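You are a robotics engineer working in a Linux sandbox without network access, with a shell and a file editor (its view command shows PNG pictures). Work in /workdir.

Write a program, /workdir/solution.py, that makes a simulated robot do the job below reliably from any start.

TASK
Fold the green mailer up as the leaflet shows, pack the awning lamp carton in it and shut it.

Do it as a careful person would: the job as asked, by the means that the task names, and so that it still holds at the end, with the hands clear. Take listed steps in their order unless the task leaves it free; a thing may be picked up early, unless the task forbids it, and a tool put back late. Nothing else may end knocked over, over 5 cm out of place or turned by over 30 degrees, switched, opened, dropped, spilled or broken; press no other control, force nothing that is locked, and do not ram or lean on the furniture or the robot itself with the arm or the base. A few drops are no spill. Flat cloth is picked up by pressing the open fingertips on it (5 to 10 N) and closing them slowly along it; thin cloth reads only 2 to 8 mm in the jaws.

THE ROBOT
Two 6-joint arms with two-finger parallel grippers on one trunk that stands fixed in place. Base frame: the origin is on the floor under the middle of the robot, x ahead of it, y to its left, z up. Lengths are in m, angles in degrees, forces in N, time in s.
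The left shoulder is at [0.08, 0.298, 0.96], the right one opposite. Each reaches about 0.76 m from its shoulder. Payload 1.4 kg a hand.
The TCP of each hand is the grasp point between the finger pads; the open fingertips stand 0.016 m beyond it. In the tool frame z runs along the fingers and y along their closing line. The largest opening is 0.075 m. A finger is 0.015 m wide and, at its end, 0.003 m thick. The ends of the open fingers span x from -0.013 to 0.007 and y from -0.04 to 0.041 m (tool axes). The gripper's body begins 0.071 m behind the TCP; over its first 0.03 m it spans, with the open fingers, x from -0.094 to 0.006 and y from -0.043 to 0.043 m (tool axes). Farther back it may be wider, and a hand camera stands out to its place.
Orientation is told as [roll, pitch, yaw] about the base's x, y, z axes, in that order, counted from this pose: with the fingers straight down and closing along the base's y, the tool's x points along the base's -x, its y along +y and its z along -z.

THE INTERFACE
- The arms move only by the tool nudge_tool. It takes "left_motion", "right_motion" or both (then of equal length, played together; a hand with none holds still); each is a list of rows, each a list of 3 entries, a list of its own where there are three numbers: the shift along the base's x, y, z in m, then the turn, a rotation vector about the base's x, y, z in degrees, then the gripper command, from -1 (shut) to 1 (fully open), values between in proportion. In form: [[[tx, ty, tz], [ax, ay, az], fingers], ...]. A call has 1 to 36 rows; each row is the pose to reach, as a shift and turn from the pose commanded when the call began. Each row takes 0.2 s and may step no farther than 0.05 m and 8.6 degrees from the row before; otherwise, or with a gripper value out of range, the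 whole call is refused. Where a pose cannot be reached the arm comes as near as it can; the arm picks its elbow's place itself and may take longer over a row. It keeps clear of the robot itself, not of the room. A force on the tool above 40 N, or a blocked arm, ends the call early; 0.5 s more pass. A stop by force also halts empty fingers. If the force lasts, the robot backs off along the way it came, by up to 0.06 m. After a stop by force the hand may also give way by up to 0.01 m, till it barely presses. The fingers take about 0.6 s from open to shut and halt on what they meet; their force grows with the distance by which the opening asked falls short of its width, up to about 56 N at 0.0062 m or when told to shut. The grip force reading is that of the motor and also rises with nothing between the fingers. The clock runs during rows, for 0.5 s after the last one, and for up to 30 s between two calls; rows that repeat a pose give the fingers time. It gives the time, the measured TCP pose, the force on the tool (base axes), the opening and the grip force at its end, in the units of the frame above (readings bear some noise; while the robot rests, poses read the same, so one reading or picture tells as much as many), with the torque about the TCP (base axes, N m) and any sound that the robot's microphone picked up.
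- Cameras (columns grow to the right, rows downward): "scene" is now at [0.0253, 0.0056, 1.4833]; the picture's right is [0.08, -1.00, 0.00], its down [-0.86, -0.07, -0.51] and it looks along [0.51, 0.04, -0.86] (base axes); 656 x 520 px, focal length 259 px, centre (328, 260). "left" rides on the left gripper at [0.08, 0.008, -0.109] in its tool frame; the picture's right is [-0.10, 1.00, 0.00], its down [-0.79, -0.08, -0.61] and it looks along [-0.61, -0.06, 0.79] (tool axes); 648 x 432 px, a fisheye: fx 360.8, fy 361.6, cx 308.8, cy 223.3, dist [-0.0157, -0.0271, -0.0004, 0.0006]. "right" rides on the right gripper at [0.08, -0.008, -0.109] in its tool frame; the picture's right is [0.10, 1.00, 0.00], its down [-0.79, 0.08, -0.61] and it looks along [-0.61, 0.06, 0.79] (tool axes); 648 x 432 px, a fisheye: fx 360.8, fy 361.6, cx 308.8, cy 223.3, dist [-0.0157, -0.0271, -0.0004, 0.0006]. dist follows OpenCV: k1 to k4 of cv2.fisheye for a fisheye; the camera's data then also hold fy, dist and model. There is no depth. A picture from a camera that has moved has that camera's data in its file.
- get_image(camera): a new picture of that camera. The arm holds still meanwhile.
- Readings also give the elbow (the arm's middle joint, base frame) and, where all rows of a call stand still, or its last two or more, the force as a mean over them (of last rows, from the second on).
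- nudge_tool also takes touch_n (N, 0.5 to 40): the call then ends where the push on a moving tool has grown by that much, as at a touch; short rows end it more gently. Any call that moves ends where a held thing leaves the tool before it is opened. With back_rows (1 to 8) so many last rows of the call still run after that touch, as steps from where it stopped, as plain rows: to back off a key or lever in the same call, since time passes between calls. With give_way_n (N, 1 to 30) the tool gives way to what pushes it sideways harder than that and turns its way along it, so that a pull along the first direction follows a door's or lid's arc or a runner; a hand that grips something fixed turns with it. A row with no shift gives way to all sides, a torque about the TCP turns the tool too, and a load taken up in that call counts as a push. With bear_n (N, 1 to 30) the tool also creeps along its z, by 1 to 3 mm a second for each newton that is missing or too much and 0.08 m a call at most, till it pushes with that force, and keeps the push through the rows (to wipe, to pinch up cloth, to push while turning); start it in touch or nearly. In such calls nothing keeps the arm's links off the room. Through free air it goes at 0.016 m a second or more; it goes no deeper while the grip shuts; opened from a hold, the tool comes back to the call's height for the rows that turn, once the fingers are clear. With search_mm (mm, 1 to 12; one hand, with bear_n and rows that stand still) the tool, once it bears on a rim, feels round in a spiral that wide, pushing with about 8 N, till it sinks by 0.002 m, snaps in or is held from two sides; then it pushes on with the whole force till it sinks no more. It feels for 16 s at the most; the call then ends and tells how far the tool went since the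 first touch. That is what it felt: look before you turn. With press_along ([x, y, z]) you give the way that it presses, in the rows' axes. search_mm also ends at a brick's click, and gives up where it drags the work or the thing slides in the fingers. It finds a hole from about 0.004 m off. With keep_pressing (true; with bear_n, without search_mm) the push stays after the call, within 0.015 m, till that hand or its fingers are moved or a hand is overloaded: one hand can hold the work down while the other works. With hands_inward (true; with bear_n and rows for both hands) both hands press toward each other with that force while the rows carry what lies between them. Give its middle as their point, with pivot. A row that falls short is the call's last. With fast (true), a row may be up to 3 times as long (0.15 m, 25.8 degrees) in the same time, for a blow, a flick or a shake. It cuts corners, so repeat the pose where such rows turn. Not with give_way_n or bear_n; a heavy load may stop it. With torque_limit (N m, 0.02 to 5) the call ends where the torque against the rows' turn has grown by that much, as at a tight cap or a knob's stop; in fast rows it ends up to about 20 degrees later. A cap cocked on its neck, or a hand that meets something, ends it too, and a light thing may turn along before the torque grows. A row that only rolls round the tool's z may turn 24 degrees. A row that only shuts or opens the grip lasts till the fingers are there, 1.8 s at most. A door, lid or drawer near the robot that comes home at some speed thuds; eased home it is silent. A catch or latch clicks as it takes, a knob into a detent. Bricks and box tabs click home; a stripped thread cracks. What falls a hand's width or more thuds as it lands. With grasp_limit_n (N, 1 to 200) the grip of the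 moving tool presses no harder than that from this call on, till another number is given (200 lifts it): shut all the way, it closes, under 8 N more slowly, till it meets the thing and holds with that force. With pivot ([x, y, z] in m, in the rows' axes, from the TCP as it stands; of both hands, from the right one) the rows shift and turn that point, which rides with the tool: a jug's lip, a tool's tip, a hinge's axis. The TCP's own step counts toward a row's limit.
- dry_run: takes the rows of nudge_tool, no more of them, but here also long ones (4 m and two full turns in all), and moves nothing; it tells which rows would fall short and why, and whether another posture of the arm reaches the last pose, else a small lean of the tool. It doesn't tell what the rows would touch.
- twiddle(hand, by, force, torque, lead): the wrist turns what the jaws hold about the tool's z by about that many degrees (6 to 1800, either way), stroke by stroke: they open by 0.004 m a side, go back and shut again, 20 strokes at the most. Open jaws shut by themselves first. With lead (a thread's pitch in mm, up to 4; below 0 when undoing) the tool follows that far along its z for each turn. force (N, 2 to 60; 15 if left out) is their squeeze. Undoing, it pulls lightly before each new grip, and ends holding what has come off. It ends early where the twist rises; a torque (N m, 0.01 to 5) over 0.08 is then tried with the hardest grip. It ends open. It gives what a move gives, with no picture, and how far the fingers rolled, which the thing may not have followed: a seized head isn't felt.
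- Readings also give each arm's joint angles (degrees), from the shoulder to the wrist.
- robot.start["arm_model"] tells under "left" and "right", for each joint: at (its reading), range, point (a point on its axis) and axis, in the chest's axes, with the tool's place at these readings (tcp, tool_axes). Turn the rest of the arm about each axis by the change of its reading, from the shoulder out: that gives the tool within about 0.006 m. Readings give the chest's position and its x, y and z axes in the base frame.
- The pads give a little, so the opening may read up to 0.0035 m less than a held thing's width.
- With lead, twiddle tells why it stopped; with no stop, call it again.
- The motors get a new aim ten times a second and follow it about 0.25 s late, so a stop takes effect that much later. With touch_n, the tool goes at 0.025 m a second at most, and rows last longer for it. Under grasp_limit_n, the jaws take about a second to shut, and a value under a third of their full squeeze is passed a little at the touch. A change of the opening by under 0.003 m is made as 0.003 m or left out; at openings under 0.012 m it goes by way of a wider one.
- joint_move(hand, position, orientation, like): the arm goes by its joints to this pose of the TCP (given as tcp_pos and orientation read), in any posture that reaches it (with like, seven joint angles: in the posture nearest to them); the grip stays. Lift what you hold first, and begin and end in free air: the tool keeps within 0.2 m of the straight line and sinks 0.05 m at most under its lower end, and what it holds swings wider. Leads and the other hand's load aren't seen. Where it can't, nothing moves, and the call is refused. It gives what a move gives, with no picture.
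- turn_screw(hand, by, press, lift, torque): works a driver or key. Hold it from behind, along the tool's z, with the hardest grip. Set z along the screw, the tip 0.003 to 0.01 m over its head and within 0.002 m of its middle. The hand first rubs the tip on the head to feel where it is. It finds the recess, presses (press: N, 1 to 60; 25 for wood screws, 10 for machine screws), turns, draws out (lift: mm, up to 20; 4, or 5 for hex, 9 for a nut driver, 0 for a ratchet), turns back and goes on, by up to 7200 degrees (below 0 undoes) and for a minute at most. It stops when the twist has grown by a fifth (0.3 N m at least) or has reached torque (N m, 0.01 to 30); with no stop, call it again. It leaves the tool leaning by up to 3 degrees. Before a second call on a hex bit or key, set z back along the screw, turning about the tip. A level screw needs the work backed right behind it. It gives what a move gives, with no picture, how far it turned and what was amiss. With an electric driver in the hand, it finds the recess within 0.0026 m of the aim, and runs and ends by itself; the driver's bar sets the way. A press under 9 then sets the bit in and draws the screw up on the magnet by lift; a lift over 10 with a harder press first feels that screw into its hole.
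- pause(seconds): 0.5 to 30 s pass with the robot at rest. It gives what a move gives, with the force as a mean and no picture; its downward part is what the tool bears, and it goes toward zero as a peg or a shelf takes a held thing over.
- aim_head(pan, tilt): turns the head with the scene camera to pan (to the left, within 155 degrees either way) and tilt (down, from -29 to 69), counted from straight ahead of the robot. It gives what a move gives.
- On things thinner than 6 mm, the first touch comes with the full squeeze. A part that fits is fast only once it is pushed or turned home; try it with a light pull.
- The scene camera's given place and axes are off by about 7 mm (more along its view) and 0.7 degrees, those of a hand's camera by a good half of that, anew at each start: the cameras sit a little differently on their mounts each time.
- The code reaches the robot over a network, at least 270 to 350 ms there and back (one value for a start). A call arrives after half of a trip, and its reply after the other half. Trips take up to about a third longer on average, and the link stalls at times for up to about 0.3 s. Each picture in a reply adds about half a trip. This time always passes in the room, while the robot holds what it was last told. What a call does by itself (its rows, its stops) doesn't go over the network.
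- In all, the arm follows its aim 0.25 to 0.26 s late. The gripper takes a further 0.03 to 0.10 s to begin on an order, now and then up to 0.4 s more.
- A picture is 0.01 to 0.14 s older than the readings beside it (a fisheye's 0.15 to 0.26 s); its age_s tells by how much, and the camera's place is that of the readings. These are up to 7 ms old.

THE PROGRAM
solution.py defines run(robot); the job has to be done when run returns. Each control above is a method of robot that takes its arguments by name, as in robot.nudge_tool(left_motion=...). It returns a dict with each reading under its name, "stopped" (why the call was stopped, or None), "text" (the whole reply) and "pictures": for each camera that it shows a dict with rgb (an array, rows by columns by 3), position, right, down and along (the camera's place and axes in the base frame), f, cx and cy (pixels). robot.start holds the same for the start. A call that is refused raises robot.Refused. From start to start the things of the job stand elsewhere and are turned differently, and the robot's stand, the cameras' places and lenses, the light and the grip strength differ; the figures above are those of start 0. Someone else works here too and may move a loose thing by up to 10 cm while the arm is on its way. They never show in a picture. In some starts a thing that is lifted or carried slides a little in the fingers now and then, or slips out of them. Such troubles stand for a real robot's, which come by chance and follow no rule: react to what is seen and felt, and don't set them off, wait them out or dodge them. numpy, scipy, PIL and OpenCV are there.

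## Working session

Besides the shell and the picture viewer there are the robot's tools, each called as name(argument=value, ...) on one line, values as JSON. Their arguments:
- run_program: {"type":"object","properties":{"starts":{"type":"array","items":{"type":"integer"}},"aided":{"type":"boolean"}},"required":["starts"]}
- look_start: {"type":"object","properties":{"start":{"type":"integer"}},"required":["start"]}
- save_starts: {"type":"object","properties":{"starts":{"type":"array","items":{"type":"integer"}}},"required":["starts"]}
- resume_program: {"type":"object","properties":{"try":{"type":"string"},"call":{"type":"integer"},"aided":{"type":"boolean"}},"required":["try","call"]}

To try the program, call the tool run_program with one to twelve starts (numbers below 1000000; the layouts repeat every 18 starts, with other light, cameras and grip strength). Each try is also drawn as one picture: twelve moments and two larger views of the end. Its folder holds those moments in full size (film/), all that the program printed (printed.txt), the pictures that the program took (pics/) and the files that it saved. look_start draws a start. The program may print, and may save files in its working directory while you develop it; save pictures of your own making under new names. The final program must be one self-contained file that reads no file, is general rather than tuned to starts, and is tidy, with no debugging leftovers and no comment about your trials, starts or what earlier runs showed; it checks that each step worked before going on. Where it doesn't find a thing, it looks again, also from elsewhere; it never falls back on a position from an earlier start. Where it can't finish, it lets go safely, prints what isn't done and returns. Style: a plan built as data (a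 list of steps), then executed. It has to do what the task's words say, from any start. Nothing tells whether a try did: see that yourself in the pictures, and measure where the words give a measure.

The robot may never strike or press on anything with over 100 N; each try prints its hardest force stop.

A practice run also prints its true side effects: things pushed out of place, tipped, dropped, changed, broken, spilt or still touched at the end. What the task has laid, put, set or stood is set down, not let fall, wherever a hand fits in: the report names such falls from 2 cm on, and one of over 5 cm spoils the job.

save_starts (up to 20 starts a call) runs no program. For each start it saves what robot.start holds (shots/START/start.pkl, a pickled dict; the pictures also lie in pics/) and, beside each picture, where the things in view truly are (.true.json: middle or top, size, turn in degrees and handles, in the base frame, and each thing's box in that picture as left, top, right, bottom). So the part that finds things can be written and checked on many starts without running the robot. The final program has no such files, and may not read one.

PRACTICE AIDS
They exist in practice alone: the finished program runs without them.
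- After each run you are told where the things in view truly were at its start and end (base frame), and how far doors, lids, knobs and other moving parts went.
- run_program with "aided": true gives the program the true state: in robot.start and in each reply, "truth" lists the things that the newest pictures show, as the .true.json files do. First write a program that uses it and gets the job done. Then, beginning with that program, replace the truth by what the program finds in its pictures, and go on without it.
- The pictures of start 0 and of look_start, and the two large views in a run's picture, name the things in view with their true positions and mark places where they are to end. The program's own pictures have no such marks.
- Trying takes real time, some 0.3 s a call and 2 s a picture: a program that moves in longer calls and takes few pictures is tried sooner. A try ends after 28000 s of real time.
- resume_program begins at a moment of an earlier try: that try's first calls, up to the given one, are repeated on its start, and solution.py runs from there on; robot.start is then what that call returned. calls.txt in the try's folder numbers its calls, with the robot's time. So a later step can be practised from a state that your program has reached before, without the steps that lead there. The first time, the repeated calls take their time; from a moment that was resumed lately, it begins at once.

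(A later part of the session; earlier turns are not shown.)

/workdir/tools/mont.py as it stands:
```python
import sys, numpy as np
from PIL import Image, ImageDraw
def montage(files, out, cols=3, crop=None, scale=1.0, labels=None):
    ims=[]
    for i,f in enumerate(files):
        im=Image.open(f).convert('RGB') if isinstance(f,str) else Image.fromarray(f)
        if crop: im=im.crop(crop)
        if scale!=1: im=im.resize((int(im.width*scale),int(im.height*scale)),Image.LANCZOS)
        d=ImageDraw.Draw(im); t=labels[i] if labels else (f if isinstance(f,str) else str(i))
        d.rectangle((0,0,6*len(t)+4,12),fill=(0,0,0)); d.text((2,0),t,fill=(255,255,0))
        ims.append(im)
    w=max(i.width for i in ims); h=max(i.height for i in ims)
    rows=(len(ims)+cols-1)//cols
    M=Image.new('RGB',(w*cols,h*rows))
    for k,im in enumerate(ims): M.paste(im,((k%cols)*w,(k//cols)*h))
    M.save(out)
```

run_program(starts=[0], aided=true)

```text
start 0: the program ran to its end; ended at 12 s after 16 calls; force stops 0; side effects: none; picture: runs/002_start0/film.png
truly, at the start (base frame, m): green mailer middle [0.394, 0.272, 0.741], turned -82.0 degrees; awning lamp carton middle [0.582, -0.269, 0.756], turned -59.0 degrees; green mailer inside top [0.398, 0.273, 0.743], turned -82.0 degrees; green mailer front wall middle [0.297, 0.259, 0.741], turned to 0.0 degrees (shut 90.0, open 0.0); green mailer left front ear middle [0.279, 0.393, 0.741], turned to -0.0 degrees (shut 90.0, open 0.0); green mailer right front ear middle [0.316, 0.125, 0.741], turned to -0.0 degrees (shut 90.0, open 0.0); green mailer left outer wall middle [0.374, 0.411, 0.741], turned to 0.0 degrees (shut 90.0, open 0.0); green mailer left wall top middle [0.37, 0.445,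 0.741], turned to 0.0 degrees (shut 90.0, open 0.0); green mailer right outer wall middle [0.413, 0.134, 0.741], turned to 0.0 degrees (shut 90.0, open 0.0); green mailer back wall middle [0.491, 0.286, 0.741], turned to -0.0 degrees (shut 90.0, open 0.0); green mailer left inner wall middle [0.365, 0.479, 0.741], turned to 0.0 degrees (shut 90.0, open 0.0); green mailer right wall top middle [0.418, 0.099, 0.741], turned to 0.0 degrees (shut 90.0, open 0.0); green mailer left back ear middle [0.471, 0.419, 0.741], turned to 0.0 degrees (shut 90.0, open 0.0); green mailer right inner wall middle [0.422, 0.065, 0.741], turned to 0.0 degrees (shut 90.0, open 0.0); drill bit middle [0.515, -0.16, 0.743], turned -7.0 degrees; green mailer right back ear middle [0.508, 0.152, 0.741], turned to 0.0 degrees (shut 90.0, open 0.0)
truly, at the end (base frame, m): green mailer middle [0.394, 0.272, 0.741], turned -82.0 degrees; awning lamp carton middle [0.582, -0.269, 0.756], turned -59.0 degrees; green mailer inside top [0.398, 0.273, 0.743], turned -82.0 degrees; green mailer right lid wing middle [0.604, 0.18, 0.741], turned to 0.0 degrees (shut 90.0, open 0.0); green mailer right back ear middle [0.508, 0.152, 0.741], turned to 0.0 degrees (shut 90.0, open 0.0); green mailer lid middle [0.586, 0.299, 0.741], turned to -0.0 degrees (shut 90.0, open 0.0); green mailer back wall middle [0.491, 0.286, 0.741], turned to -0.0 degrees (shut 90.0, open 0.0); green mailer tuck flap middle [0.678, 0.312, 0.741], turned to -0.0 degrees (shut 90.0, open 0.0); green mailer right outer wall middle [0.413, 0.134, 0.741], turned to 0.0 degrees (shut 90.0, open 0.0); green mailer right wall top middle [0.418, 0.099, 0.741], turned to 0.0 degrees (shut 90.0, open 0.0); mailer leaflet middle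 [0.816, 0.186, 0.873], turned -94.0 degrees; green mailer right inner wall middle [0.422, 0.065, 0.741], turned to 0.0 degrees (shut 90.0, open 0.0); green mailer left lid wing middle [0.571, 0.419, 0.741], turned to 0.0 degrees (shut 90.0, open 0.0); green mailer left back ear middle [0.471, 0.419, 0.741], turned to 0.0 degrees (shut 90.0, open 0.0); green mailer right front ear middle [0.316, 0.125, 0.741], turned to -0.0 degrees (shut 90.0, open 0.0); green mailer front wall middle [0.297, 0.259, 0.741], turned to 0.0 degrees (shut 90.0, open 0.0)
truly, parts that move: green mailer front wall turns from 90 (shut) to 0 (open) degrees: 0 at the start, 0 to 0 on the way, 0 at the end; green mailer left front ear turns from 90 (shut) to 0 (open) degrees: -0 at the start, -0 to -0 on the way, -0 at the end; green mailer right front ear turns from 90 (shut) to 0 (open) degrees: -0 at the start, -0 to -0 on the way, -0 at the end; green mailer left outer wall turns from 90 (shut) to 0 (open) degrees: 0 at the start, 0 to 0 on the way, 0 at the end; green mailer left wall top turns from 90 (shut) to 0 (open) degrees: 0 at the start, 0 to 0 on the way, 0 at the end; green mailer right outer wall turns from 90 (shut) to 0 (open) degrees: 0 at the start, 0 to 0 on the way, 0 at the end; green mailer back wall turns from 90 (shut) to 0 (open) degrees: -0 at the start, -0 to -0 on the way, -0 at the end; green mailer left inner wall turns from 90 (shut) to 0 (open) degrees: 0 at the start, 0 to 0 on the way, 0 at the end
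03, 0.741], 'now': 0.0, 'shut_open': [90.0, 0.0]}, {'name': 'green mailer right back ear', 'centre': [0.508, 0.152, 0.741], 'handles': [[0.507, 0.127, 0.741]], 'moves': 'turns', 'axis': [-0.99, -0.14, 0.0], 'pivot': [0.506, 0.182, 0.741], 'now': 0.0, 'shut_open': [90.0, 0.0]}, {'name': 'green mailer lid', 'centre': [0.586, 0.299, 0.741], 'moves': 'turns', 'axis': [0.14, -0.99, 0.0], 'pivot': [0.522, 0.29, 0.741], 'now': -0.0, 'shut_open': [90.0, 0.0]}, {'name': 'green mailer back wall', 'centre': [0.491, 0.286, 0.741], 'moves': 'turns', 'axis': [0.14, -0.99, 0.0], 'pivot': [0.459, 0.281, 0.741], 'now': -0.0, 'shut_open': [90.0, 0.0]}, {'name': 'green mailer tuck flap', 'centre': [0.678, 0.312, 0.741], 'handles': [[0.698, 0.314, 0.741]], 'moves': 'turns', 'axis': [0.14, -0.99, 0.0], 'pivot': [0.65, 0.308, 0.741], 'now': -0.0, 'shut_open': [90.0, 0.0]}, {'name': 'green mailer right outer wall', 'centre': [0.413, 0.134, 0.741], 'moves': 'turns', 'axis': [-0.99, -0.14, 0.0], 'pivot': [0.408, 0.165, 0.741], 'now': 0.0, 'shut_open': [90.0, 0.0]}, {'name': 'green mailer right wall top', 'centre': [0.418, 0.099, 0.741], 'moves': 'turns', 'axis': [-0.99, -0.14, 0.0], 'pivot': [0.417, 0.103, 0.741], 'now': 0.0, 'shut_open': [90.0, 0.0]}, {'name': 'mailer leaflet', 'centre': [0.816, 0.186, 0.873], 'size': [0.42, 0.193, 0.265], 'yaw': -94.0, 'tilt': 0, 'foot_top_z': [0.74, 1.005]}, {'name': 'green mailer right inner wall', 'centre': [0.422, 0.065, 0.741], 'handles': [[0.425, 0.042, 0.741]], 'moves': 'turns', 'axis': [-0.99, -0.14, 0.0], 'pivot': [0.418, 0.096, 0.741], 'now': 0.0, 'shut_open': [90.0, 0.0]}, {'name': 'green mailer left lid wing', 'centre': [0.571, 0.419, 0.741], 'handles': [[0.582, 0.443, 0.741]], 'moves': 'turns', 'axis': [0.99, 0.14, 0.0], 'pivot': [0.571, 0.395, 0.741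], 'now': 0.0, 'shut_open': [90.0, 0.0]}, {'name': 'green mailer left back ear', 'centre': [0.471, 0.419, 0.741], 'handles': [[0.464, 0.443, 0.741]], 'moves': 'turns', 'axis': [0.99, 0.14, 0.0], 'pivot': [0.477, 0.39, 0.741], 'now': 0.0, 'shut_open': [90.0, 0.0]}, {'name': 'green mailer right front ear', 'centre': [0.316, 0.125, 0.741], 'handles': [[0.324, 0.102, 0.741]], 'moves': 'turns', 'axis': [-0.99, -0.14, 0.0], 'pivot': [0.31, 0.155, 0.741], 'now': -0.0, 'shut_open': [90.0, 0.0]}, {'name': 'green mailer front wall', 'centre': [0.297, 0.259, 0.741], 'moves': 'turns', 'axis': [-0.14, 0.99, 0.0], 'pivot': [0.328, 0.263, 0.741], 'now': 0.0, 'shut_open': [90.0, 0.0]}], 'pictures': {}}
```

View /workdir/runs/002_start0/film.png

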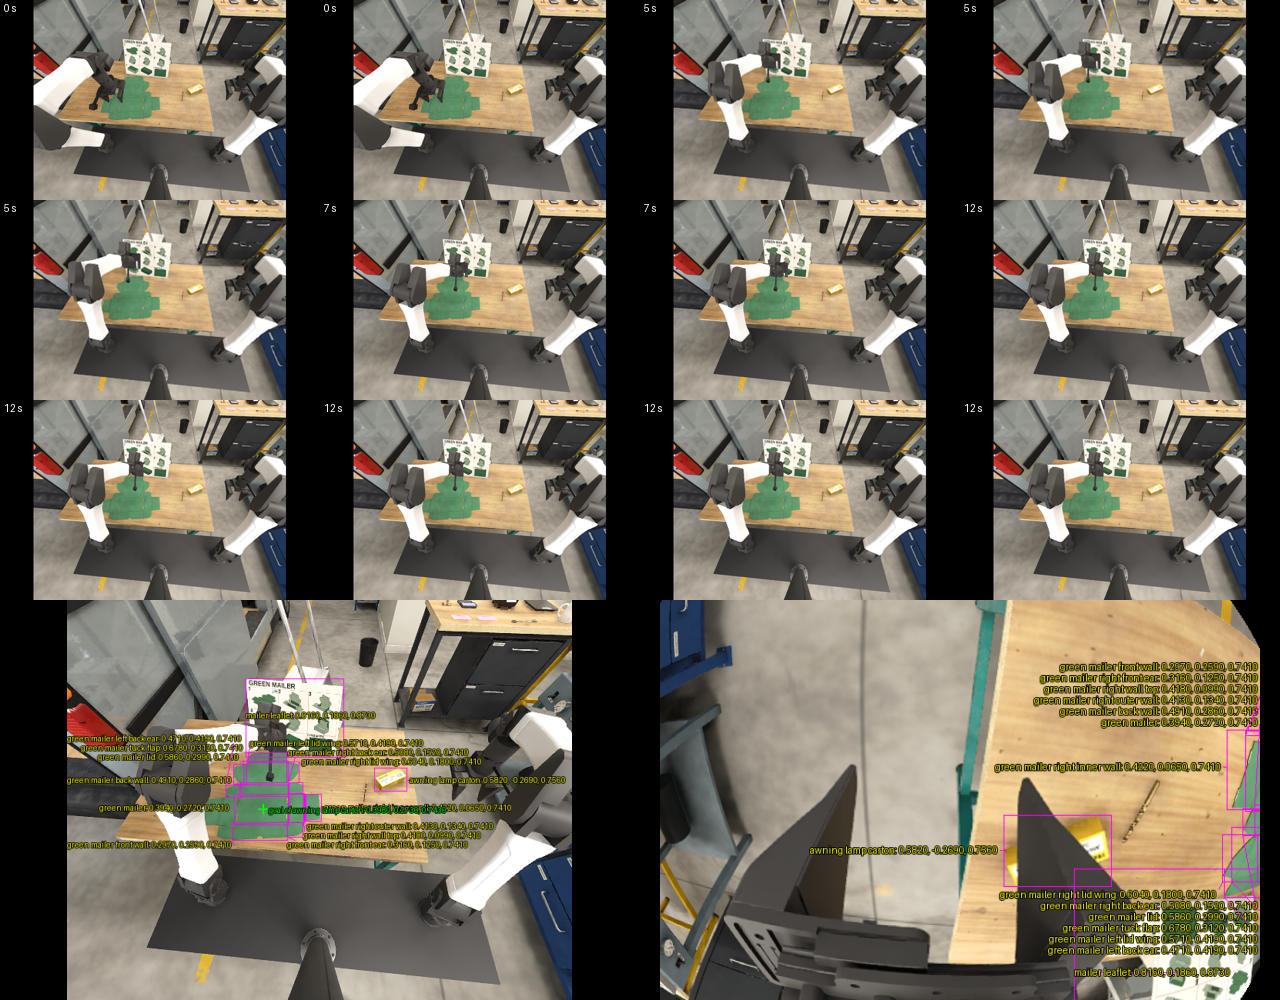

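```bash
cd /workdir; python3 -c "
from PIL import Image
for n in ['002','004','006','009']:
    im=Image.open(f'runs/002_start0/pics/{n}_left.png').rotate(180); im.resize((1296,864),Image.LANCZOS).save(f'out/l{n}.png')
"
```

```text
(no output)
```

View /workdir/out/l009.png

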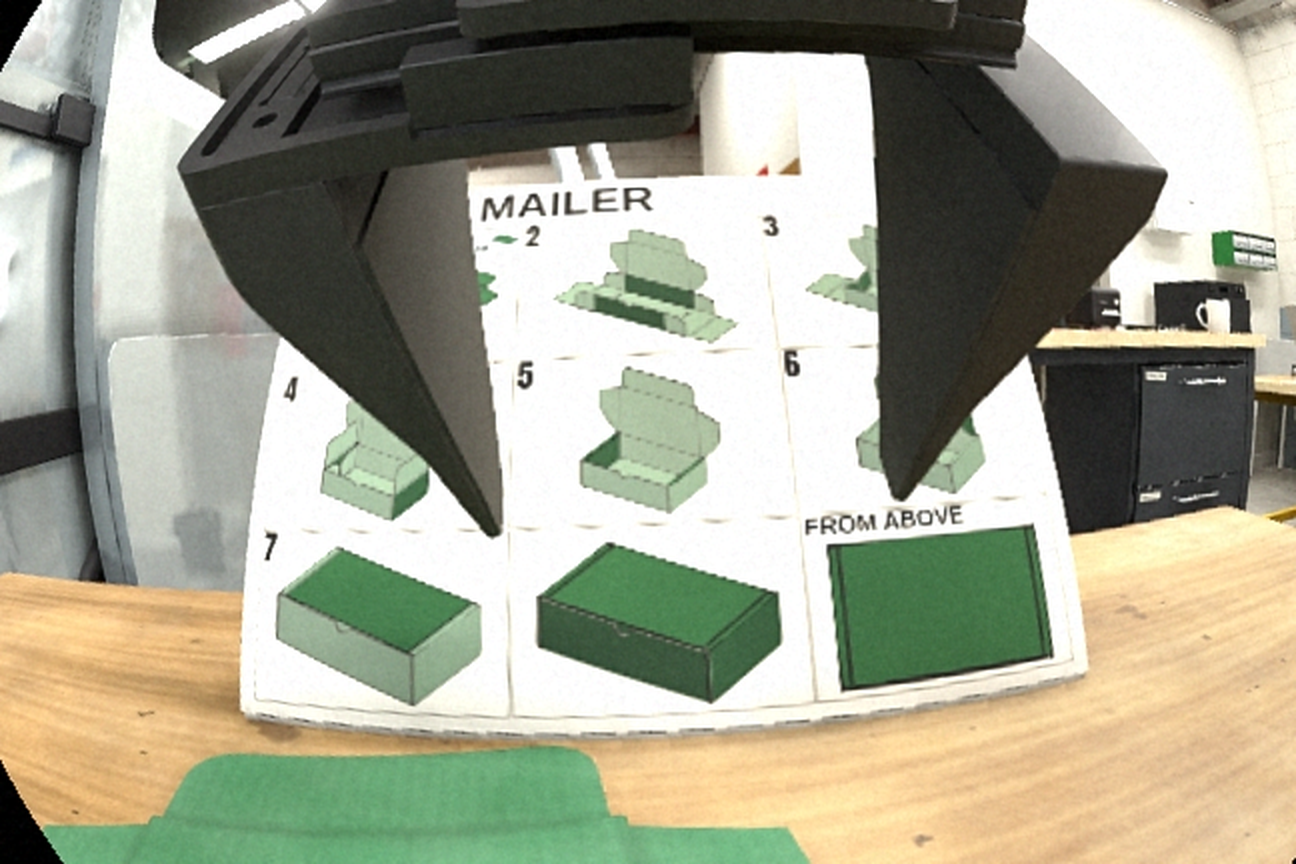

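View /workdir/out/l002.png

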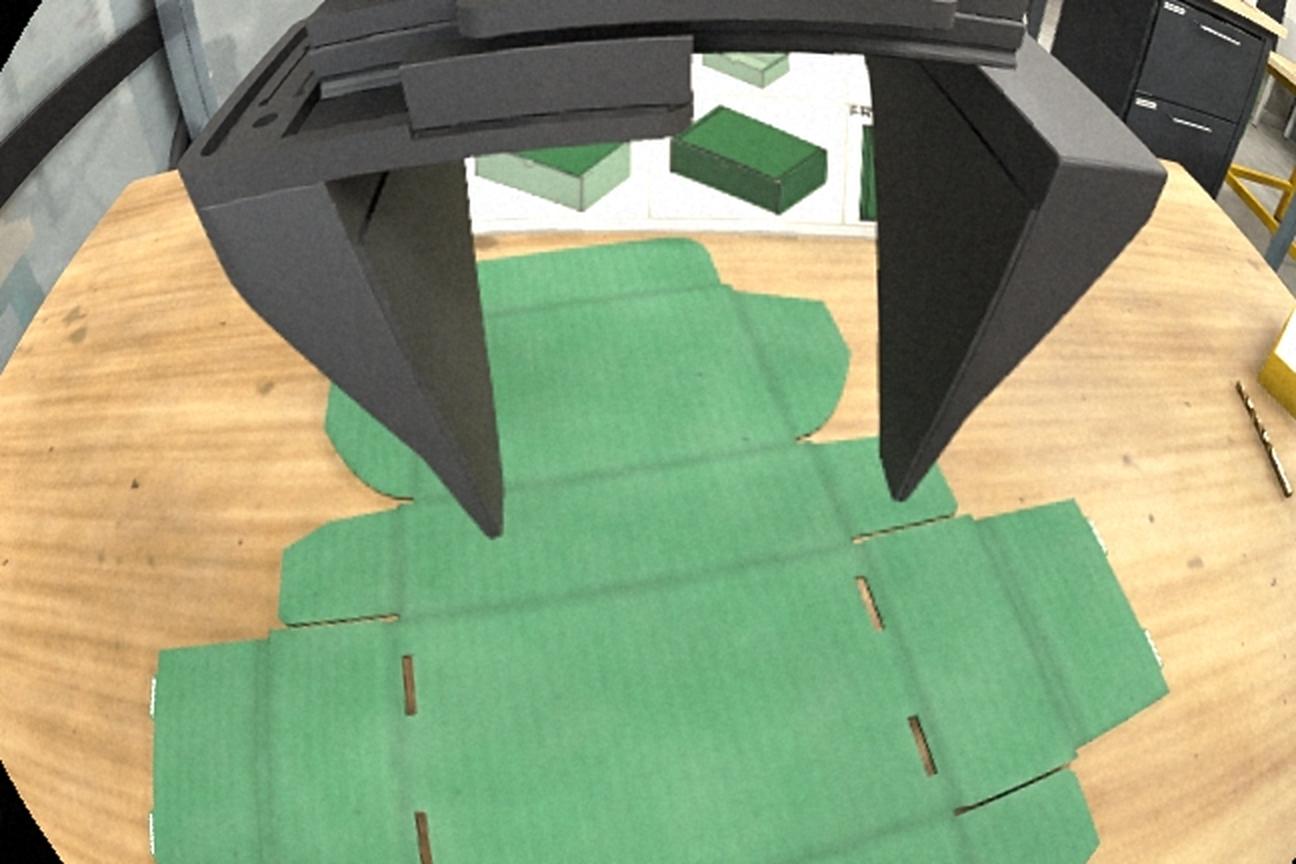

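```bash
cd /workdir; python3 - <<'E'
import pickle,numpy as np
from scipy.spatial.transform import Rotation as Rot
np.set_printoptions(precision=4,suppress=True,linewidth=160)
# bring the model to a reference configuration
ref=np.array([0,0,0,90,90,90,0.])
for side in ['left','right']:
  acc=[]
  for i in range(18):
    s=pickle.load(open(f'shots/{i}/start.pkl','rb')); m=s['arm_model'][side]
    P=np.array(m['point']); A=np.array(m['axis']); tcp=np.array(m['tcp']); TA=np.array(m['tool_axes'])
    d=np.radians(ref-np.array(m['at']))
    for j in range(7):
        if j==2: continue
        R=Rot.from_rotvec(A[j]/np.linalg.norm(A[j])*d[j]).as_matrix()
        P[j+1:]=(P[j+1:]-P[j])@R.T+P[j]; A[j+1:]=A[j+1:]@R.T; tcp=R@(tcp-P[j])+P[j]; TA=TA@R.T
    acc.append(np.vstack([P,A,tcp,TA]))
  acc=np.array(acc); print(side); print(np.hstack([acc.mean(0),acc.std(0)]))
E
```

```text
left
[[ 0.06    0.3    -0.0409  0.      0.      0.    ]
 [ 0.08    0.3     0.      0.      0.      0.    ]
 [ 0.08    0.3     0.      0.      0.      0.    ]
 [ 0.08    0.3     0.264   0.      0.      0.    ]
 [ 0.325   0.3     0.324   0.      0.      0.    ]
 [ 0.3645  0.3     0.25    0.      0.      0.    ]
 [ 0.325   0.3     0.2147  0.      0.      0.    ]
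 [ 0.      0.     -1.      0.      0.      0.    ]
 [ 0.      1.      0.      0.0001  0.      0.    ]
 [ 0.      0.      0.      0.      0.      0.    ]
 [ 0.      1.      0.      0.0001  0.      0.    ]
 [ 0.      1.      0.      0.0001  0.      0.    ]
 [ 1.     -0.      0.      0.      0.0001  0.0001]
 [-0.     -0.      1.      0.0001  0.0001  0.    ]
 [ 0.281   0.3     0.0837  0.      0.      0.    ]
 [-1.      0.     -0.      0.      0.0001  0.0001]
 [ 0.      1.      0.      0.0001  0.      0.0001]
 [ 0.      0.     -1.      0.0001  0.0001  0.    ]]
right
[[ 0.06   -0.3    -0.0409  0.      0.      0.    ]
 [ 0.08   -0.3    -0.      0.      0.      0.    ]
 [ 0.08   -0.3    -0.      0.      0.      0.    ]
 [ 0.08   -0.3     0.264   0.      0.      0.    ]
 [ 0.325  -0.3     0.324   0.      0.      0.    ]
 [ 0.3645 -0.3     0.25    0.      0.      0.    ]
 [ 0.325  -0.3     0.2147  0.      0.      0.    ]
 [ 0.      0.      1.      0.      0.      0.    ]
 [-0.      1.      0.      0.0001  0.      0.    ]
 [ 0.      0.      0.      0.      0.      0.    ]
 [-0.      1.     -0.      0.0001  0.      0.    ]
 [-0.      1.      0.      0.0001  0.      0.    ]
 [-1.     -0.      0.      0.      0.0001  0.0001]
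 [-0.     -0.     -1.      0.0001  0.0001  0.    ]
 [ 0.281  -0.3     0.0837  0.      0.      0.    ]
 [-1.     -0.      0.      0.      0.0001  0.0001]
 [-0.      1.     -0.      0.0001  0.      0.0001]
 [-0.     -0.     -1.      0.0001  0.0001  0.    ]]
```

```bash
cd /workdir; mkdir -p src exp
cat > src/kin.py <<'E'
import time

import cv2
import numpy as np
from scipy import ndimage
from scipy.optimize import least_squares
from scipy.spatial.transform import Rotation

SIDES = ("left", "right")
MIRROR = {"left": -1.0, "right": 1.0}
DOWN = np.diag([-1.0, 1.0, -1.0])
WRIST_TO_TCP = np.array([0.044, 0.0, 0.1663])
UPPER_ARM, FOREARM, FOREARM_BEND, WRIST_LINK = 0.264, np.hypot(0.245, 0.06), np.arctan2(0.06, 0.245), 0.074
JOINT_LOW = np.radians([-148, -88, -88, -178, -88, -118])
JOINT_HIGH = np.radians([148, 118, 85, -2, 88, 118])


def vec(*values):
    return np.array(values, float)


def unit(v):
    return np.asarray(v, float) / np.linalg.norm(v)


def rx(a):
    c, s = np.cos(a), np.sin(a)
    return np.array([[1, 0, 0], [0, c, -s], [0, s, c]])


def ry(a):
    c, s = np.cos(a), np.sin(a)
    return np.array([[c, 0, s], [0, 1, 0], [-s, 0, c]])


def rz(a):
    c, s = np.cos(a), np.sin(a)
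    return np.array([[c, -s, 0], [s, c, 0], [0, 0, 1]])


def turn(rotvec):
    return cv2.Rodrigues(np.asarray(rotvec, float))[0]


def rotvec(R):
    return Rotation.from_matrix(R).as_rotvec()


def pose(R=np.eye(3), p=(0, 0, 0)):
    T = np.eye(4)
    T[:3, :3], T[:3, 3] = R, p
    return T


def inverse(T):
    return pose(T[:3, :3].T, -T[:3, :3].T @ T[:3, 3])


def apply(T, points):
    return np.asarray(points, float) @ T[:3, :3].T + T[:3, 3]


def blend(A, B, t):
    return pose(turn(t * rotvec(B[:3, :3] @ A[:3, :3].T)) @ A[:3, :3], (1 - t) * A[:3, 3] + t * B[:3, 3])


def gap(A, B):
    """Distance and angle between two poses."""
    return np.linalg.norm(A[:3, 3] - B[:3, 3]), np.linalg.norm(rotvec(B[:3, :3] @ A[:3, :3].T))


def arm_base(side):
    return vec(0.06, -0.3 * MIRROR[side], 0.96)


def chain(side, q):
    """Tool pose, and a point on and the direction of each joint's axis."""
    R0 = rz(q[0])
    R1, R2, R3 = R0 @ ry(q[1]), R0 @ ry(q[1] + q[2]), R0 @ ry(q[1] + q[2] + q[3])
    R4 = R3 @ rx(-q[4])
    R5 = R4 @ rz(-q[5]) @ DOWN
    shoulder = arm_base(side) + 0.02 * R0[:, 0]
    elbow = shoulder + UPPER_ARM * R1[:, 2]
    wrist = elbow + R2 @ vec(0.245, 0, 0.06)
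    centre = wrist - WRIST_LINK * R3[:, 2]
    points = np.array([arm_base(side), shoulder, elbow, wrist, centre, centre])
    axes = np.array([R0[:, 2], R0[:, 1], R0[:, 1], R0[:, 1], -R3[:, 0], -R4[:, 2]])
    return pose(R5, centre + R5 @ WRIST_TO_TCP), points, axes


def forward(side, q):
    return chain(side, q)[0]


def jacobian(side, q):
    T, points, axes = chain(side, q)
    return np.vstack([np.cross(axes, T[:3, 3] - points).T, axes.T])


def solve(side, T):
    """Joint angles for a tool pose, and the room (rad) left to the nearest limit; below 0: out of reach."""
    centre = T[:3, 3] - T[:3, :3] @ WRIST_TO_TCP - arm_base(side)
    yaw = np.arctan2(centre[1], centre[0])
    M = rz(-yaw) @ T[:3, :3] @ DOWN
    pitch = np.arctan2(M[0, 2], M[2, 2])
    swing = np.arcsin(np.clip(M[1, 2], -1, 1))
    roll = -np.arctan2(M[1, 0], M[1, 1])
    r = np.hypot(centre[0], centre[1]) - 0.02 + WRIST_LINK * np.sin(pitch)
    h = centre[2] + WRIST_LINK * np.cos(pitch)
    c = (r * r + h * h - UPPER_ARM ** 2 - FOREARM ** 2) / (2 * UPPER_ARM * FOREARM)
    bend = np.arccos(np.clip(c, -1, 1))
    shoulder = np.arctan2(r, h) - np.arctan2(FOREARM * np.sin(bend), UPPER_ARM + FOREARM * np.cos(bend))
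    elbow = bend - np.pi / 2 + FOREARM_BEND
    q = vec(yaw, shoulder, elbow, pitch - shoulder - elbow, swing, roll)
    room = min((q - JOINT_LOW).min(), (JOINT_HIGH - q).min(), bend - 0.25 if c < 1 else 0.75 - c)
    return q, room


def read_pose(reply, side):
    R = Rotation.from_euler("xyz", reply[side + "_orientation"], degrees=True).as_matrix() @ DOWN
    return pose(R, reply[side + "_tcp_pos"])


def read_joints(reply, side):
    a, s = np.radians(reply[side + "_joint angles"]), MIRROR[side]
    return vec(s * a[0], a[1], a[3] - np.pi / 2, a[4] - np.pi / 2, s * (a[5] - np.pi / 2), s * a[6])


def aim(pointing, back):
    """Tool axes: z along `pointing`, x (the camera's side) as near to `back` as can be."""
    z = unit(pointing)
    x = unit(np.asarray(back, float) - np.dot(back, z) * z)
    return np.column_stack([x, np.cross(z, x), z])
E
cat > exp/basic.py <<'E'
import pickle
np.set_printoptions(precision=4, suppress=True, linewidth=170)
class Basic:
    def __init__(self, robot, cmd=None, grip=None):
        self.robot=robot; self.last=robot.start
        self.cmd=cmd or {s:read_pose(robot.start,s) for s in SIDES}
        self.grip=grip or {s:1.0 for s in SIDES}
        self.log=[]
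    def rows(self, paths, grips=None, **kw):
        """paths: side -> list of poses (same length, <=36)"""
        args={}
        for s,P in paths.items():
            C=self.cmd[s]; g=(grips or {}).get(s,self.grip[s]); g=g if np.ndim(g) else [g]*len(P)
            args[s+'_motion']=[[(T[:3,3]-C[:3,3]).tolist(),np.degrees(rotvec(T[:3,:3]@C[:3,:3].T)).tolist(),float(gi)] for T,gi in zip(P,g)]
            self.cmd[s]=P[-1]; self.grip[s]=g[-1]
        r=self.robot.nudge_tool(**args,**kw); self.last=r
        if r['stopped']: print('STOPPED',r['stopped'])
        self.log.append(dict(kind='move',paths=paths,cmd=dict(self.cmd),r={k:v for k,v in r.items() if k not in('pictures',)}))
        return r
    def go(self, targets, grips=None, step=0.03, ang=7, hold=0, **kw):
        n=1
        for s,T in targets.items():
            d,a=gap(self.cmd[s],T); n=max(n,int(np.ceil(d/step)),int(np.ceil(np.degrees(a)/ang)))
        paths={s:[blend(self.cmd[s],T,(i+1)/n) for i in range(n)]+[T]*hold for s,T in targets.items()}
        for k in range(0,n+hold,20):
            r=self.rows({s:P[k:k+20] for s,P in paths.items()},grips,**kw)
        return r
    def pic(self, cam):
        r=self.robot.get_image(camera=cam)
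        self.log.append(dict(kind='pic',cam=cam,pic=r['pictures'][cam],cmd=dict(self.cmd),r={k:v for k,v in self.last.items() if k not in('pictures','truth')},truth=r.get('truth')))
        return r
    def save(self):
        pickle.dump(self.log,open('log.pkl','wb'))
E
cat > exp/e1.py <<'E'
def run(robot):
    B=Basic(robot); rng=np.random.default_rng(0)
    B.log.append(dict(kind='start',r={k:v for k,v in robot.start.items() if k!='pictures'}))
    home={'left':pose(DOWN,[0.33,0.30,0.92]),'right':pose(DOWN,[0.33,-0.30,0.92])}
    B.go(home,{'left':-1,'right':-1})
    for k in range(110):
        tg={}
        big = k%5==0
        for s in SIDES:
            while True:
                if big:
                    T=pose(turn(np.radians(rng.uniform(-1,1,3)*[35,30,45]+[0,-20,0]))@DOWN, home[s][:3,3]+rng.uniform(-1,1,3)*[0.12,0.1,0.06]+[0.05,0,-0.02])
                else:
                    q,_=solve(s,B.cmd[s]); sc=rng.choice([0.3,1,2,4])
                    T=forward(s,q+np.radians(rng.normal(size=6)*sc))
                q,room=solve(s,T)
                if room>0.12 and T[2,3]>0.83 and abs(T[1,3])>0.17 and T[0,3]<0.52 and T[0,3]>0.27: break
            tg[s]=T
        B.go(tg,hold=int(rng.choice([0,0,2])))
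    # gripper portraits
    B.go(home)
    def look_at(eye,target,back):
        # left/right camera sits at (0.08,0,-0.109), looks along (-.61,0,.79)
        Rc=aim(np.array(target)-eye,back); R=Rc@ry(np.radians(37.7))
        return pose(R,np.array(eye)-R@vec(0.08,0,-0.109))
    for roll in [0,45,90,-45,-90]:
        for g in [-1,1]:
            TL=pose(rz(np.radians(roll))@DOWN,[0.40,0.13,0.88])
            TR=look_at(vec(0.40,-0.13,0.93),[0.41,0.13,0.96],[0,0,-1])
            if solve('right',TR)[1]<0: print('no reach',solve('right',TR))
            B.go({'left':TL},{'left':g},hold=4)
            B.go({'right':TR},{'right':1})
            B.pic('right')
    B.save()
E
cat > tools/build.sh <<'E'
#!/bin/bash
cd /workdir; cat "$@" > solution.py; python3 -c "import ast;ast.parse(open('solution.py').read())"
E
chmod +x tools/build.sh; tools/build.sh src/kin.py exp/basic.py exp/e1.py
python3 - <<'E'
exec(open('/workdir/solution.py').read())
for i in range(4):
    s=pickle.load(open(f'/workdir/shots/{i}/start.pkl','rb'))
    for side in SIDES:
        q=read_joints(s,side); T=read_pose(s,side); print(gap(forward(side,q),T), np.degrees(solve(side,T)[0]-q))
def look_at(eye,target,back):
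        Rc=aim(np.array(target)-eye,back); R=Rc@ry(np.radians(37.7))
        return pose(R,np.array(eye)-R@vec(0.08,0,-0.109))
for eye in [(0.4,-0.13,0.93),(0.3,-0.13,0.93),(0.25,-0.1,0.93),(0.28,-0.1,0.98)]:
    TR=look_at(vec(*eye),[0.41,0.13,0.93],[0,0,-1]);q,r=solve('right',TR);print(TR,np.degrees(q),r)
E
```

```text
(np.float64(0.00041510590776037753), np.float64(0.0008936251801105877)) [-0.0801  0.0181 -0.0264  0.0583  0.0053 -0.0804]
(np.float64(0.0003374490024034325), np.float64(0.00022603061044831313)) [-0.023  -0.0393  0.1044 -0.0523  0.     -0.0237]
(np.float64(0.0002990039724521482), np.float64(0.001149960569464388)) [ 0.0201 -0.0452 -0.0182 -0.0023 -0.0066  0.018 ]
(np.float64(0.00034238180729709777), np.float64(0.0007957326112862037)) [-0.0763 -0.0315 -0.0155  0.0143 -0.0326 -0.0775]
(np.float64(0.0005364970553267186), np.float64(0.0019638201556347558)) [-0.0246 -0.0796 -0.0127  0.0003  0.0649 -0.0249]
(np.float64(0.0003693071596597708), np.float64(6.197573633084747e-05)) [-0.0026 -0.0359 -0.0237  0.0622  0.0015 -0.0043]
(np.float64(0.0004169013911899265), np.float64(0.0004737366580202272)) [-0.0165  0.1156 -0.1303  0.0416 -0.0037 -0.0164]
(np.float64(0.0005323501668205875), np.float64(0.0011831603497295972)) [-0.0169 -0.117   0.1072  0.0035 -0.0671 -0.0139]
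[[-0.0235 -0.9993  0.0304  0.4052]
 [-0.6111  0.0384  0.7906  0.0051]
 [-0.7912  0.     -0.6115  0.9266]
 [ 0.      0.      0.      1.    ]] [ 30.4381  21.0881  11.7596 -67.7575 -41.7794 -43.6731] 0.8067009176457123
[[-0.2383 -0.921   0.3083  0.3527]
 [-0.5632  0.3896  0.7287 -0.0055]
 [-0.7912  0.     -0.6115  0.9266]
 [ 0.      0.      0.      1.    ]] [ 38.182    4.0326  35.8921 -88.4895 -22.4709 -18.6436] 0.8570944914242542
[[-0.3492 -0.8209  0.4518  0.3272]
 [-0.502   0.5711  0.6495  0.011 ]
 [-0.7912  0.     -0.6115  0.9266]
 [ 0.      0.      0.      1.    ]] [ 47.333    0.7276  40.2355 -93.0023  -6.1979  -4.8147] 0.7812874106398322
[[-0.3681 -0.8706  0.3266  0.345 ]
 [-0.6512  0.4921  0.5778  0.0151]
 [-0.6637  0.     -0.748   0.9516]
 [ 0.      0.      0.      1.    ]] [ 45.0825   7.974   19.5595 -68.0736 -10.1786 -11.6739] 1.1421521550637395
```

```bash
cd /workdir; sed -i 's/look_at(vec(0.40,-0.13,0.93),\[0.41,0.13,0.96\]/look_at(vec(0.33,-0.13,0.93),[0.41,0.13,0.94]/' exp/e1.py; tools/build.sh src/kin.py exp/basic.py exp/e1.py
```

```text
(no output)
```

run_program(starts=[0])

```text
start 0: the program ran to its end; ended at 231 s after 143 calls; force stops 0; side effects: none; picture: runs/003_start0/film.png
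truly, at the start (base frame, m): green mailer middle [0.394, 0.272, 0.741], turned -82.0 degrees; awning lamp carton middle [0.582, -0.269, 0.756], turned -59.0 degrees; green mailer inside top [0.398, 0.273, 0.743], turned -82.0 degrees; green mailer front wall middle [0.297, 0.259, 0.741], turned to 0.0 degrees (shut 90.0, open 0.0); green mailer left front ear middle [0.279, 0.393, 0.741], turned to -0.0 degrees (shut 90.0, open 0.0); green mailer right front ear middle [0.316, 0.125, 0.741], turned to -0.0 degrees (shut 90.0, open 0.0); green mailer left outer wall middle [0.374, 0.411, 0.741], turned to 0.0 degrees (shut 90.0, open 0.0); green mailer left wall top middle [0.37, 0.445, 0.741], turned to 0.0 degrees (shut 90.0, open 0.0); green mailer right outer wall middle [0.413, 0.134, 0.741], turned to 0.0 degrees (shut 90.0, open 0.0); green mailer back wall middle [0.491, 0.286, 0.741], turned to -0.0 degrees (shut 90.0, open 0.0); green mailer left inner wall middle [0.365, 0.479, 0.741], turned to 0.0 degrees (shut 90.0, open 0.0); green mailer right wall top middle [0.418, 0.099, 0.741], turned to 0.0 degrees (shut 90.0, open 0.0); green mailer left back ear middle [0.471, 0.419, 0.741], turned to 0.0 degrees (shut 90.0, open 0.0); green mailer right inner wall middle [0.422, 0.065, 0.741], turned to 0.0 degrees (shut 90.0, open 0.0); drill bit middle [0.515, -0.16, 0.743], turned -7.0 degrees; green mailer right back ear middle [0.508, 0.152, 0.741], turned to 0.0 degrees (shut 90.0, open 0.0)
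truly, at the end (base frame, m): green mailer middle [0.394, 0.272, 0.741], turned -82.0 degrees; awning lamp carton middle [0.582, -0.269, 0.756], turned -59.0 degrees; green mailer inside top [0.398, 0.273, 0.743], turned -82.0 degrees; green mailer right outer wall middle [0.413, 0.134, 0.741], turned to 0.0 degrees (shut 90.0, open 0.0); green mailer right wall top middle [0.418, 0.099, 0.741], turned to 0.0 degrees (shut 90.0, open 0.0); green mailer right inner wall middle [0.422, 0.065, 0.741], turned to 0.0 degrees (shut 90.0, open 0.0); green mailer right front ear middle [0.316, 0.125, 0.741], turned to -0.0 degrees (shut 90.0, open 0.0); green mailer right back ear middle [0.508, 0.152, 0.741], turned to 0.0 degrees (shut 90.0, open 0.0); green mailer front wall middle [0.297, 0.259, 0.741], turned to 0.0 degrees (shut 90.0, open 0.0); green mailer back wall middle [0.491, 0.286, 0.741], turned to -0.0 degrees (shut 90.0, open 0.0); green mailer right lid wing middle [0.604, 0.18, 0.741], turned to 0.0 degrees (shut 90.0, open 0.0); drill bit middle [0.515, -0.16, 0.743], turned -7.0 degrees; green mailer lid middle [0.586, 0.299, 0.741], turned to -0.0 degrees (shut 90.0, open 0.0); green mailer left outer wall middle [0.374, 0.411, 0.741], turned to 0.0 degrees (shut 90.0, open 0.0); green mailer left front ear middle [0.279, 0.393, 0.741], turned to -0.0 degrees (shut 90.0, open 0.0); green mailer left back ear middle [0.471, 0.419, 0.741], turned to 0.0 degrees (shut 90.0, open 0.0)
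truly, parts that move: green mailer front wall turns from 90 (shut) to 0 (open) degrees: 0 at the start, 0 to 0 on the way, 0 at the end; green mailer left front ear turns from 90 (shut) to 0 (open) degrees: -0 at the start, -0 to -0 on the way, -0 at the end; green mailer right front ear turns from 90 (shut) to 0 (open) degrees: -0 at the start, -0 to -0 on the way, -0 at the end; green mailer left outer wall turns from 90 (shut) to 0 (open) degrees: 0 at the start, 0 to 0 on the way, 0 at the end; green mailer left wall top turns from 90 (shut) to 0 (open) degrees: 0 at the start, 0 to 0 on the way, 0 at the end; green mailer right outer wall turns from 90 (shut) to 0 (open) degrees: 0 at the start, 0 to 0 on the way, 0 at the end; green mailer back wall turns from 90 (shut) to 0 (open) degrees: -0 at the start, -0 to -0 on the way, -0 at the end; green mailer left inner wall turns from 90 (shut) to 0 (open) degrees: 0 at the start, 0 to 0 on the way, 0 at the end
```

```bash
cd /workdir; ls runs runs/*/ | tail -20
```

```text
runs:
002_start0
003_start0

runs/002_start0/:
calls.txt
film
film.png
pics
printed.txt
solution.py

runs/003_start0/:
calls.txt
film
film.png
log.pkl
pics
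printed.txt
solution.py
```

```bash
cd /workdir; ls -la --time-style=full-iso runs/003_start0 runs/003_start0/pics | head -30; python3 - <<'E'
import sys; sys.path.insert(0,'tools')
from mont import *
import pickle,numpy as np
L=pickle.load(open('runs/003_start0/log.pkl','rb'))
P=[e['pic']['rgb'][::-1,::-1].copy() for e in L if e['kind']=='pic']
montage(P,'out/m1.png',3,(100,0,600,330),1.0)
E
```

```text
runs/003_start0:
total 10196
drwxr-xr-x 4 agent agent    4096 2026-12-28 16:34:53.502389391 +0000 .
drwxr-xr-x 4 agent agent    4096 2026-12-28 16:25:30.990365665 +0000 ..
-rw-r--r-- 1 agent agent    3104 1970-01-01 00:00:00.000000000 +0000 calls.txt
drwxr-xr-x 2 agent agent    4096 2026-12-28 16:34:53.486389390 +0000 film
-rw-r--r-- 1 agent agent 1585113 1970-01-01 00:00:00.000000000 +0000 film.png
-rw-r--r-- 1 agent agent 8826446 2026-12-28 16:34:33.558388550 +0000 log.pkl
drwxr-xr-x 2 agent agent    4096 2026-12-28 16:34:33.537347172 +0000 pics
-rw-r--r-- 1 agent agent       0 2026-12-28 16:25:31.549200242 +0000 printed.txt
-rw-r--r-- 1 agent agent    7591 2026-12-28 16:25:30.997146147 +0000 solution.py

runs/003_start0/pics:
total 5548
drwxr-xr-x 2 agent agent   4096 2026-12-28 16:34:33.537347172 +0000 .
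drwxr-xr-x 4 agent agent   4096 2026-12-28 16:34:53.502389391 +0000 ..
-rw-r--r-- 1 agent agent    276 1970-01-01 00:00:00.000000000 +0000 000_left.json
-rw-r--r-- 1 agent agent 459925 1970-01-01 00:00:00.000000000 +0000 000_left.png
-rw-r--r-- 1 agent agent    277 1970-01-01 00:00:00.000000000 +0000 000_right.json
-rw-r--r-- 1 agent agent 395163 1970-01-01 00:00:00.000000000 +0000 000_right.png
-rw-r--r-- 1 agent agent    197 1970-01-01 00:00:00.000000000 +0000 000_scene.json
-rw-r--r-- 1 agent agent 524547 1970-01-01 00:00:00.000000000 +0000 000_scene.png
-rw-r--r-- 1 agent agent    279 1970-01-01 00:00:00.000000000 +0000 143_right.json
-rw-r--r-- 1 agent agent 421473 1970-01-01 00:00:00.000000000 +0000 143_right.png
-rw-r--r-- 1 agent agent    277 1970-01-01 00:00:00.000000000 +0000 146_right.json
-rw-r--r-- 1 agent agent 418153 1970-01-01 00:00:00.000000000 +0000 146_right.png
-rw-r--r-- 1 agent agent    277 1970-01-01 00:00:00.000000000 +0000 149_right.json
-rw-r--r-- 1 agent agent 422274 1970-01-01 00:00:00.000000000 +0000 149_right.png
-rw-r--r-- 1 agent agent    278 1970-01-01 00:00:00.000000000 +0000 153_right.json
-rw-r--r-- 1 agent agent 421144 1970-01-01 00:00:00.000000000 +0000 153_right.png
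```

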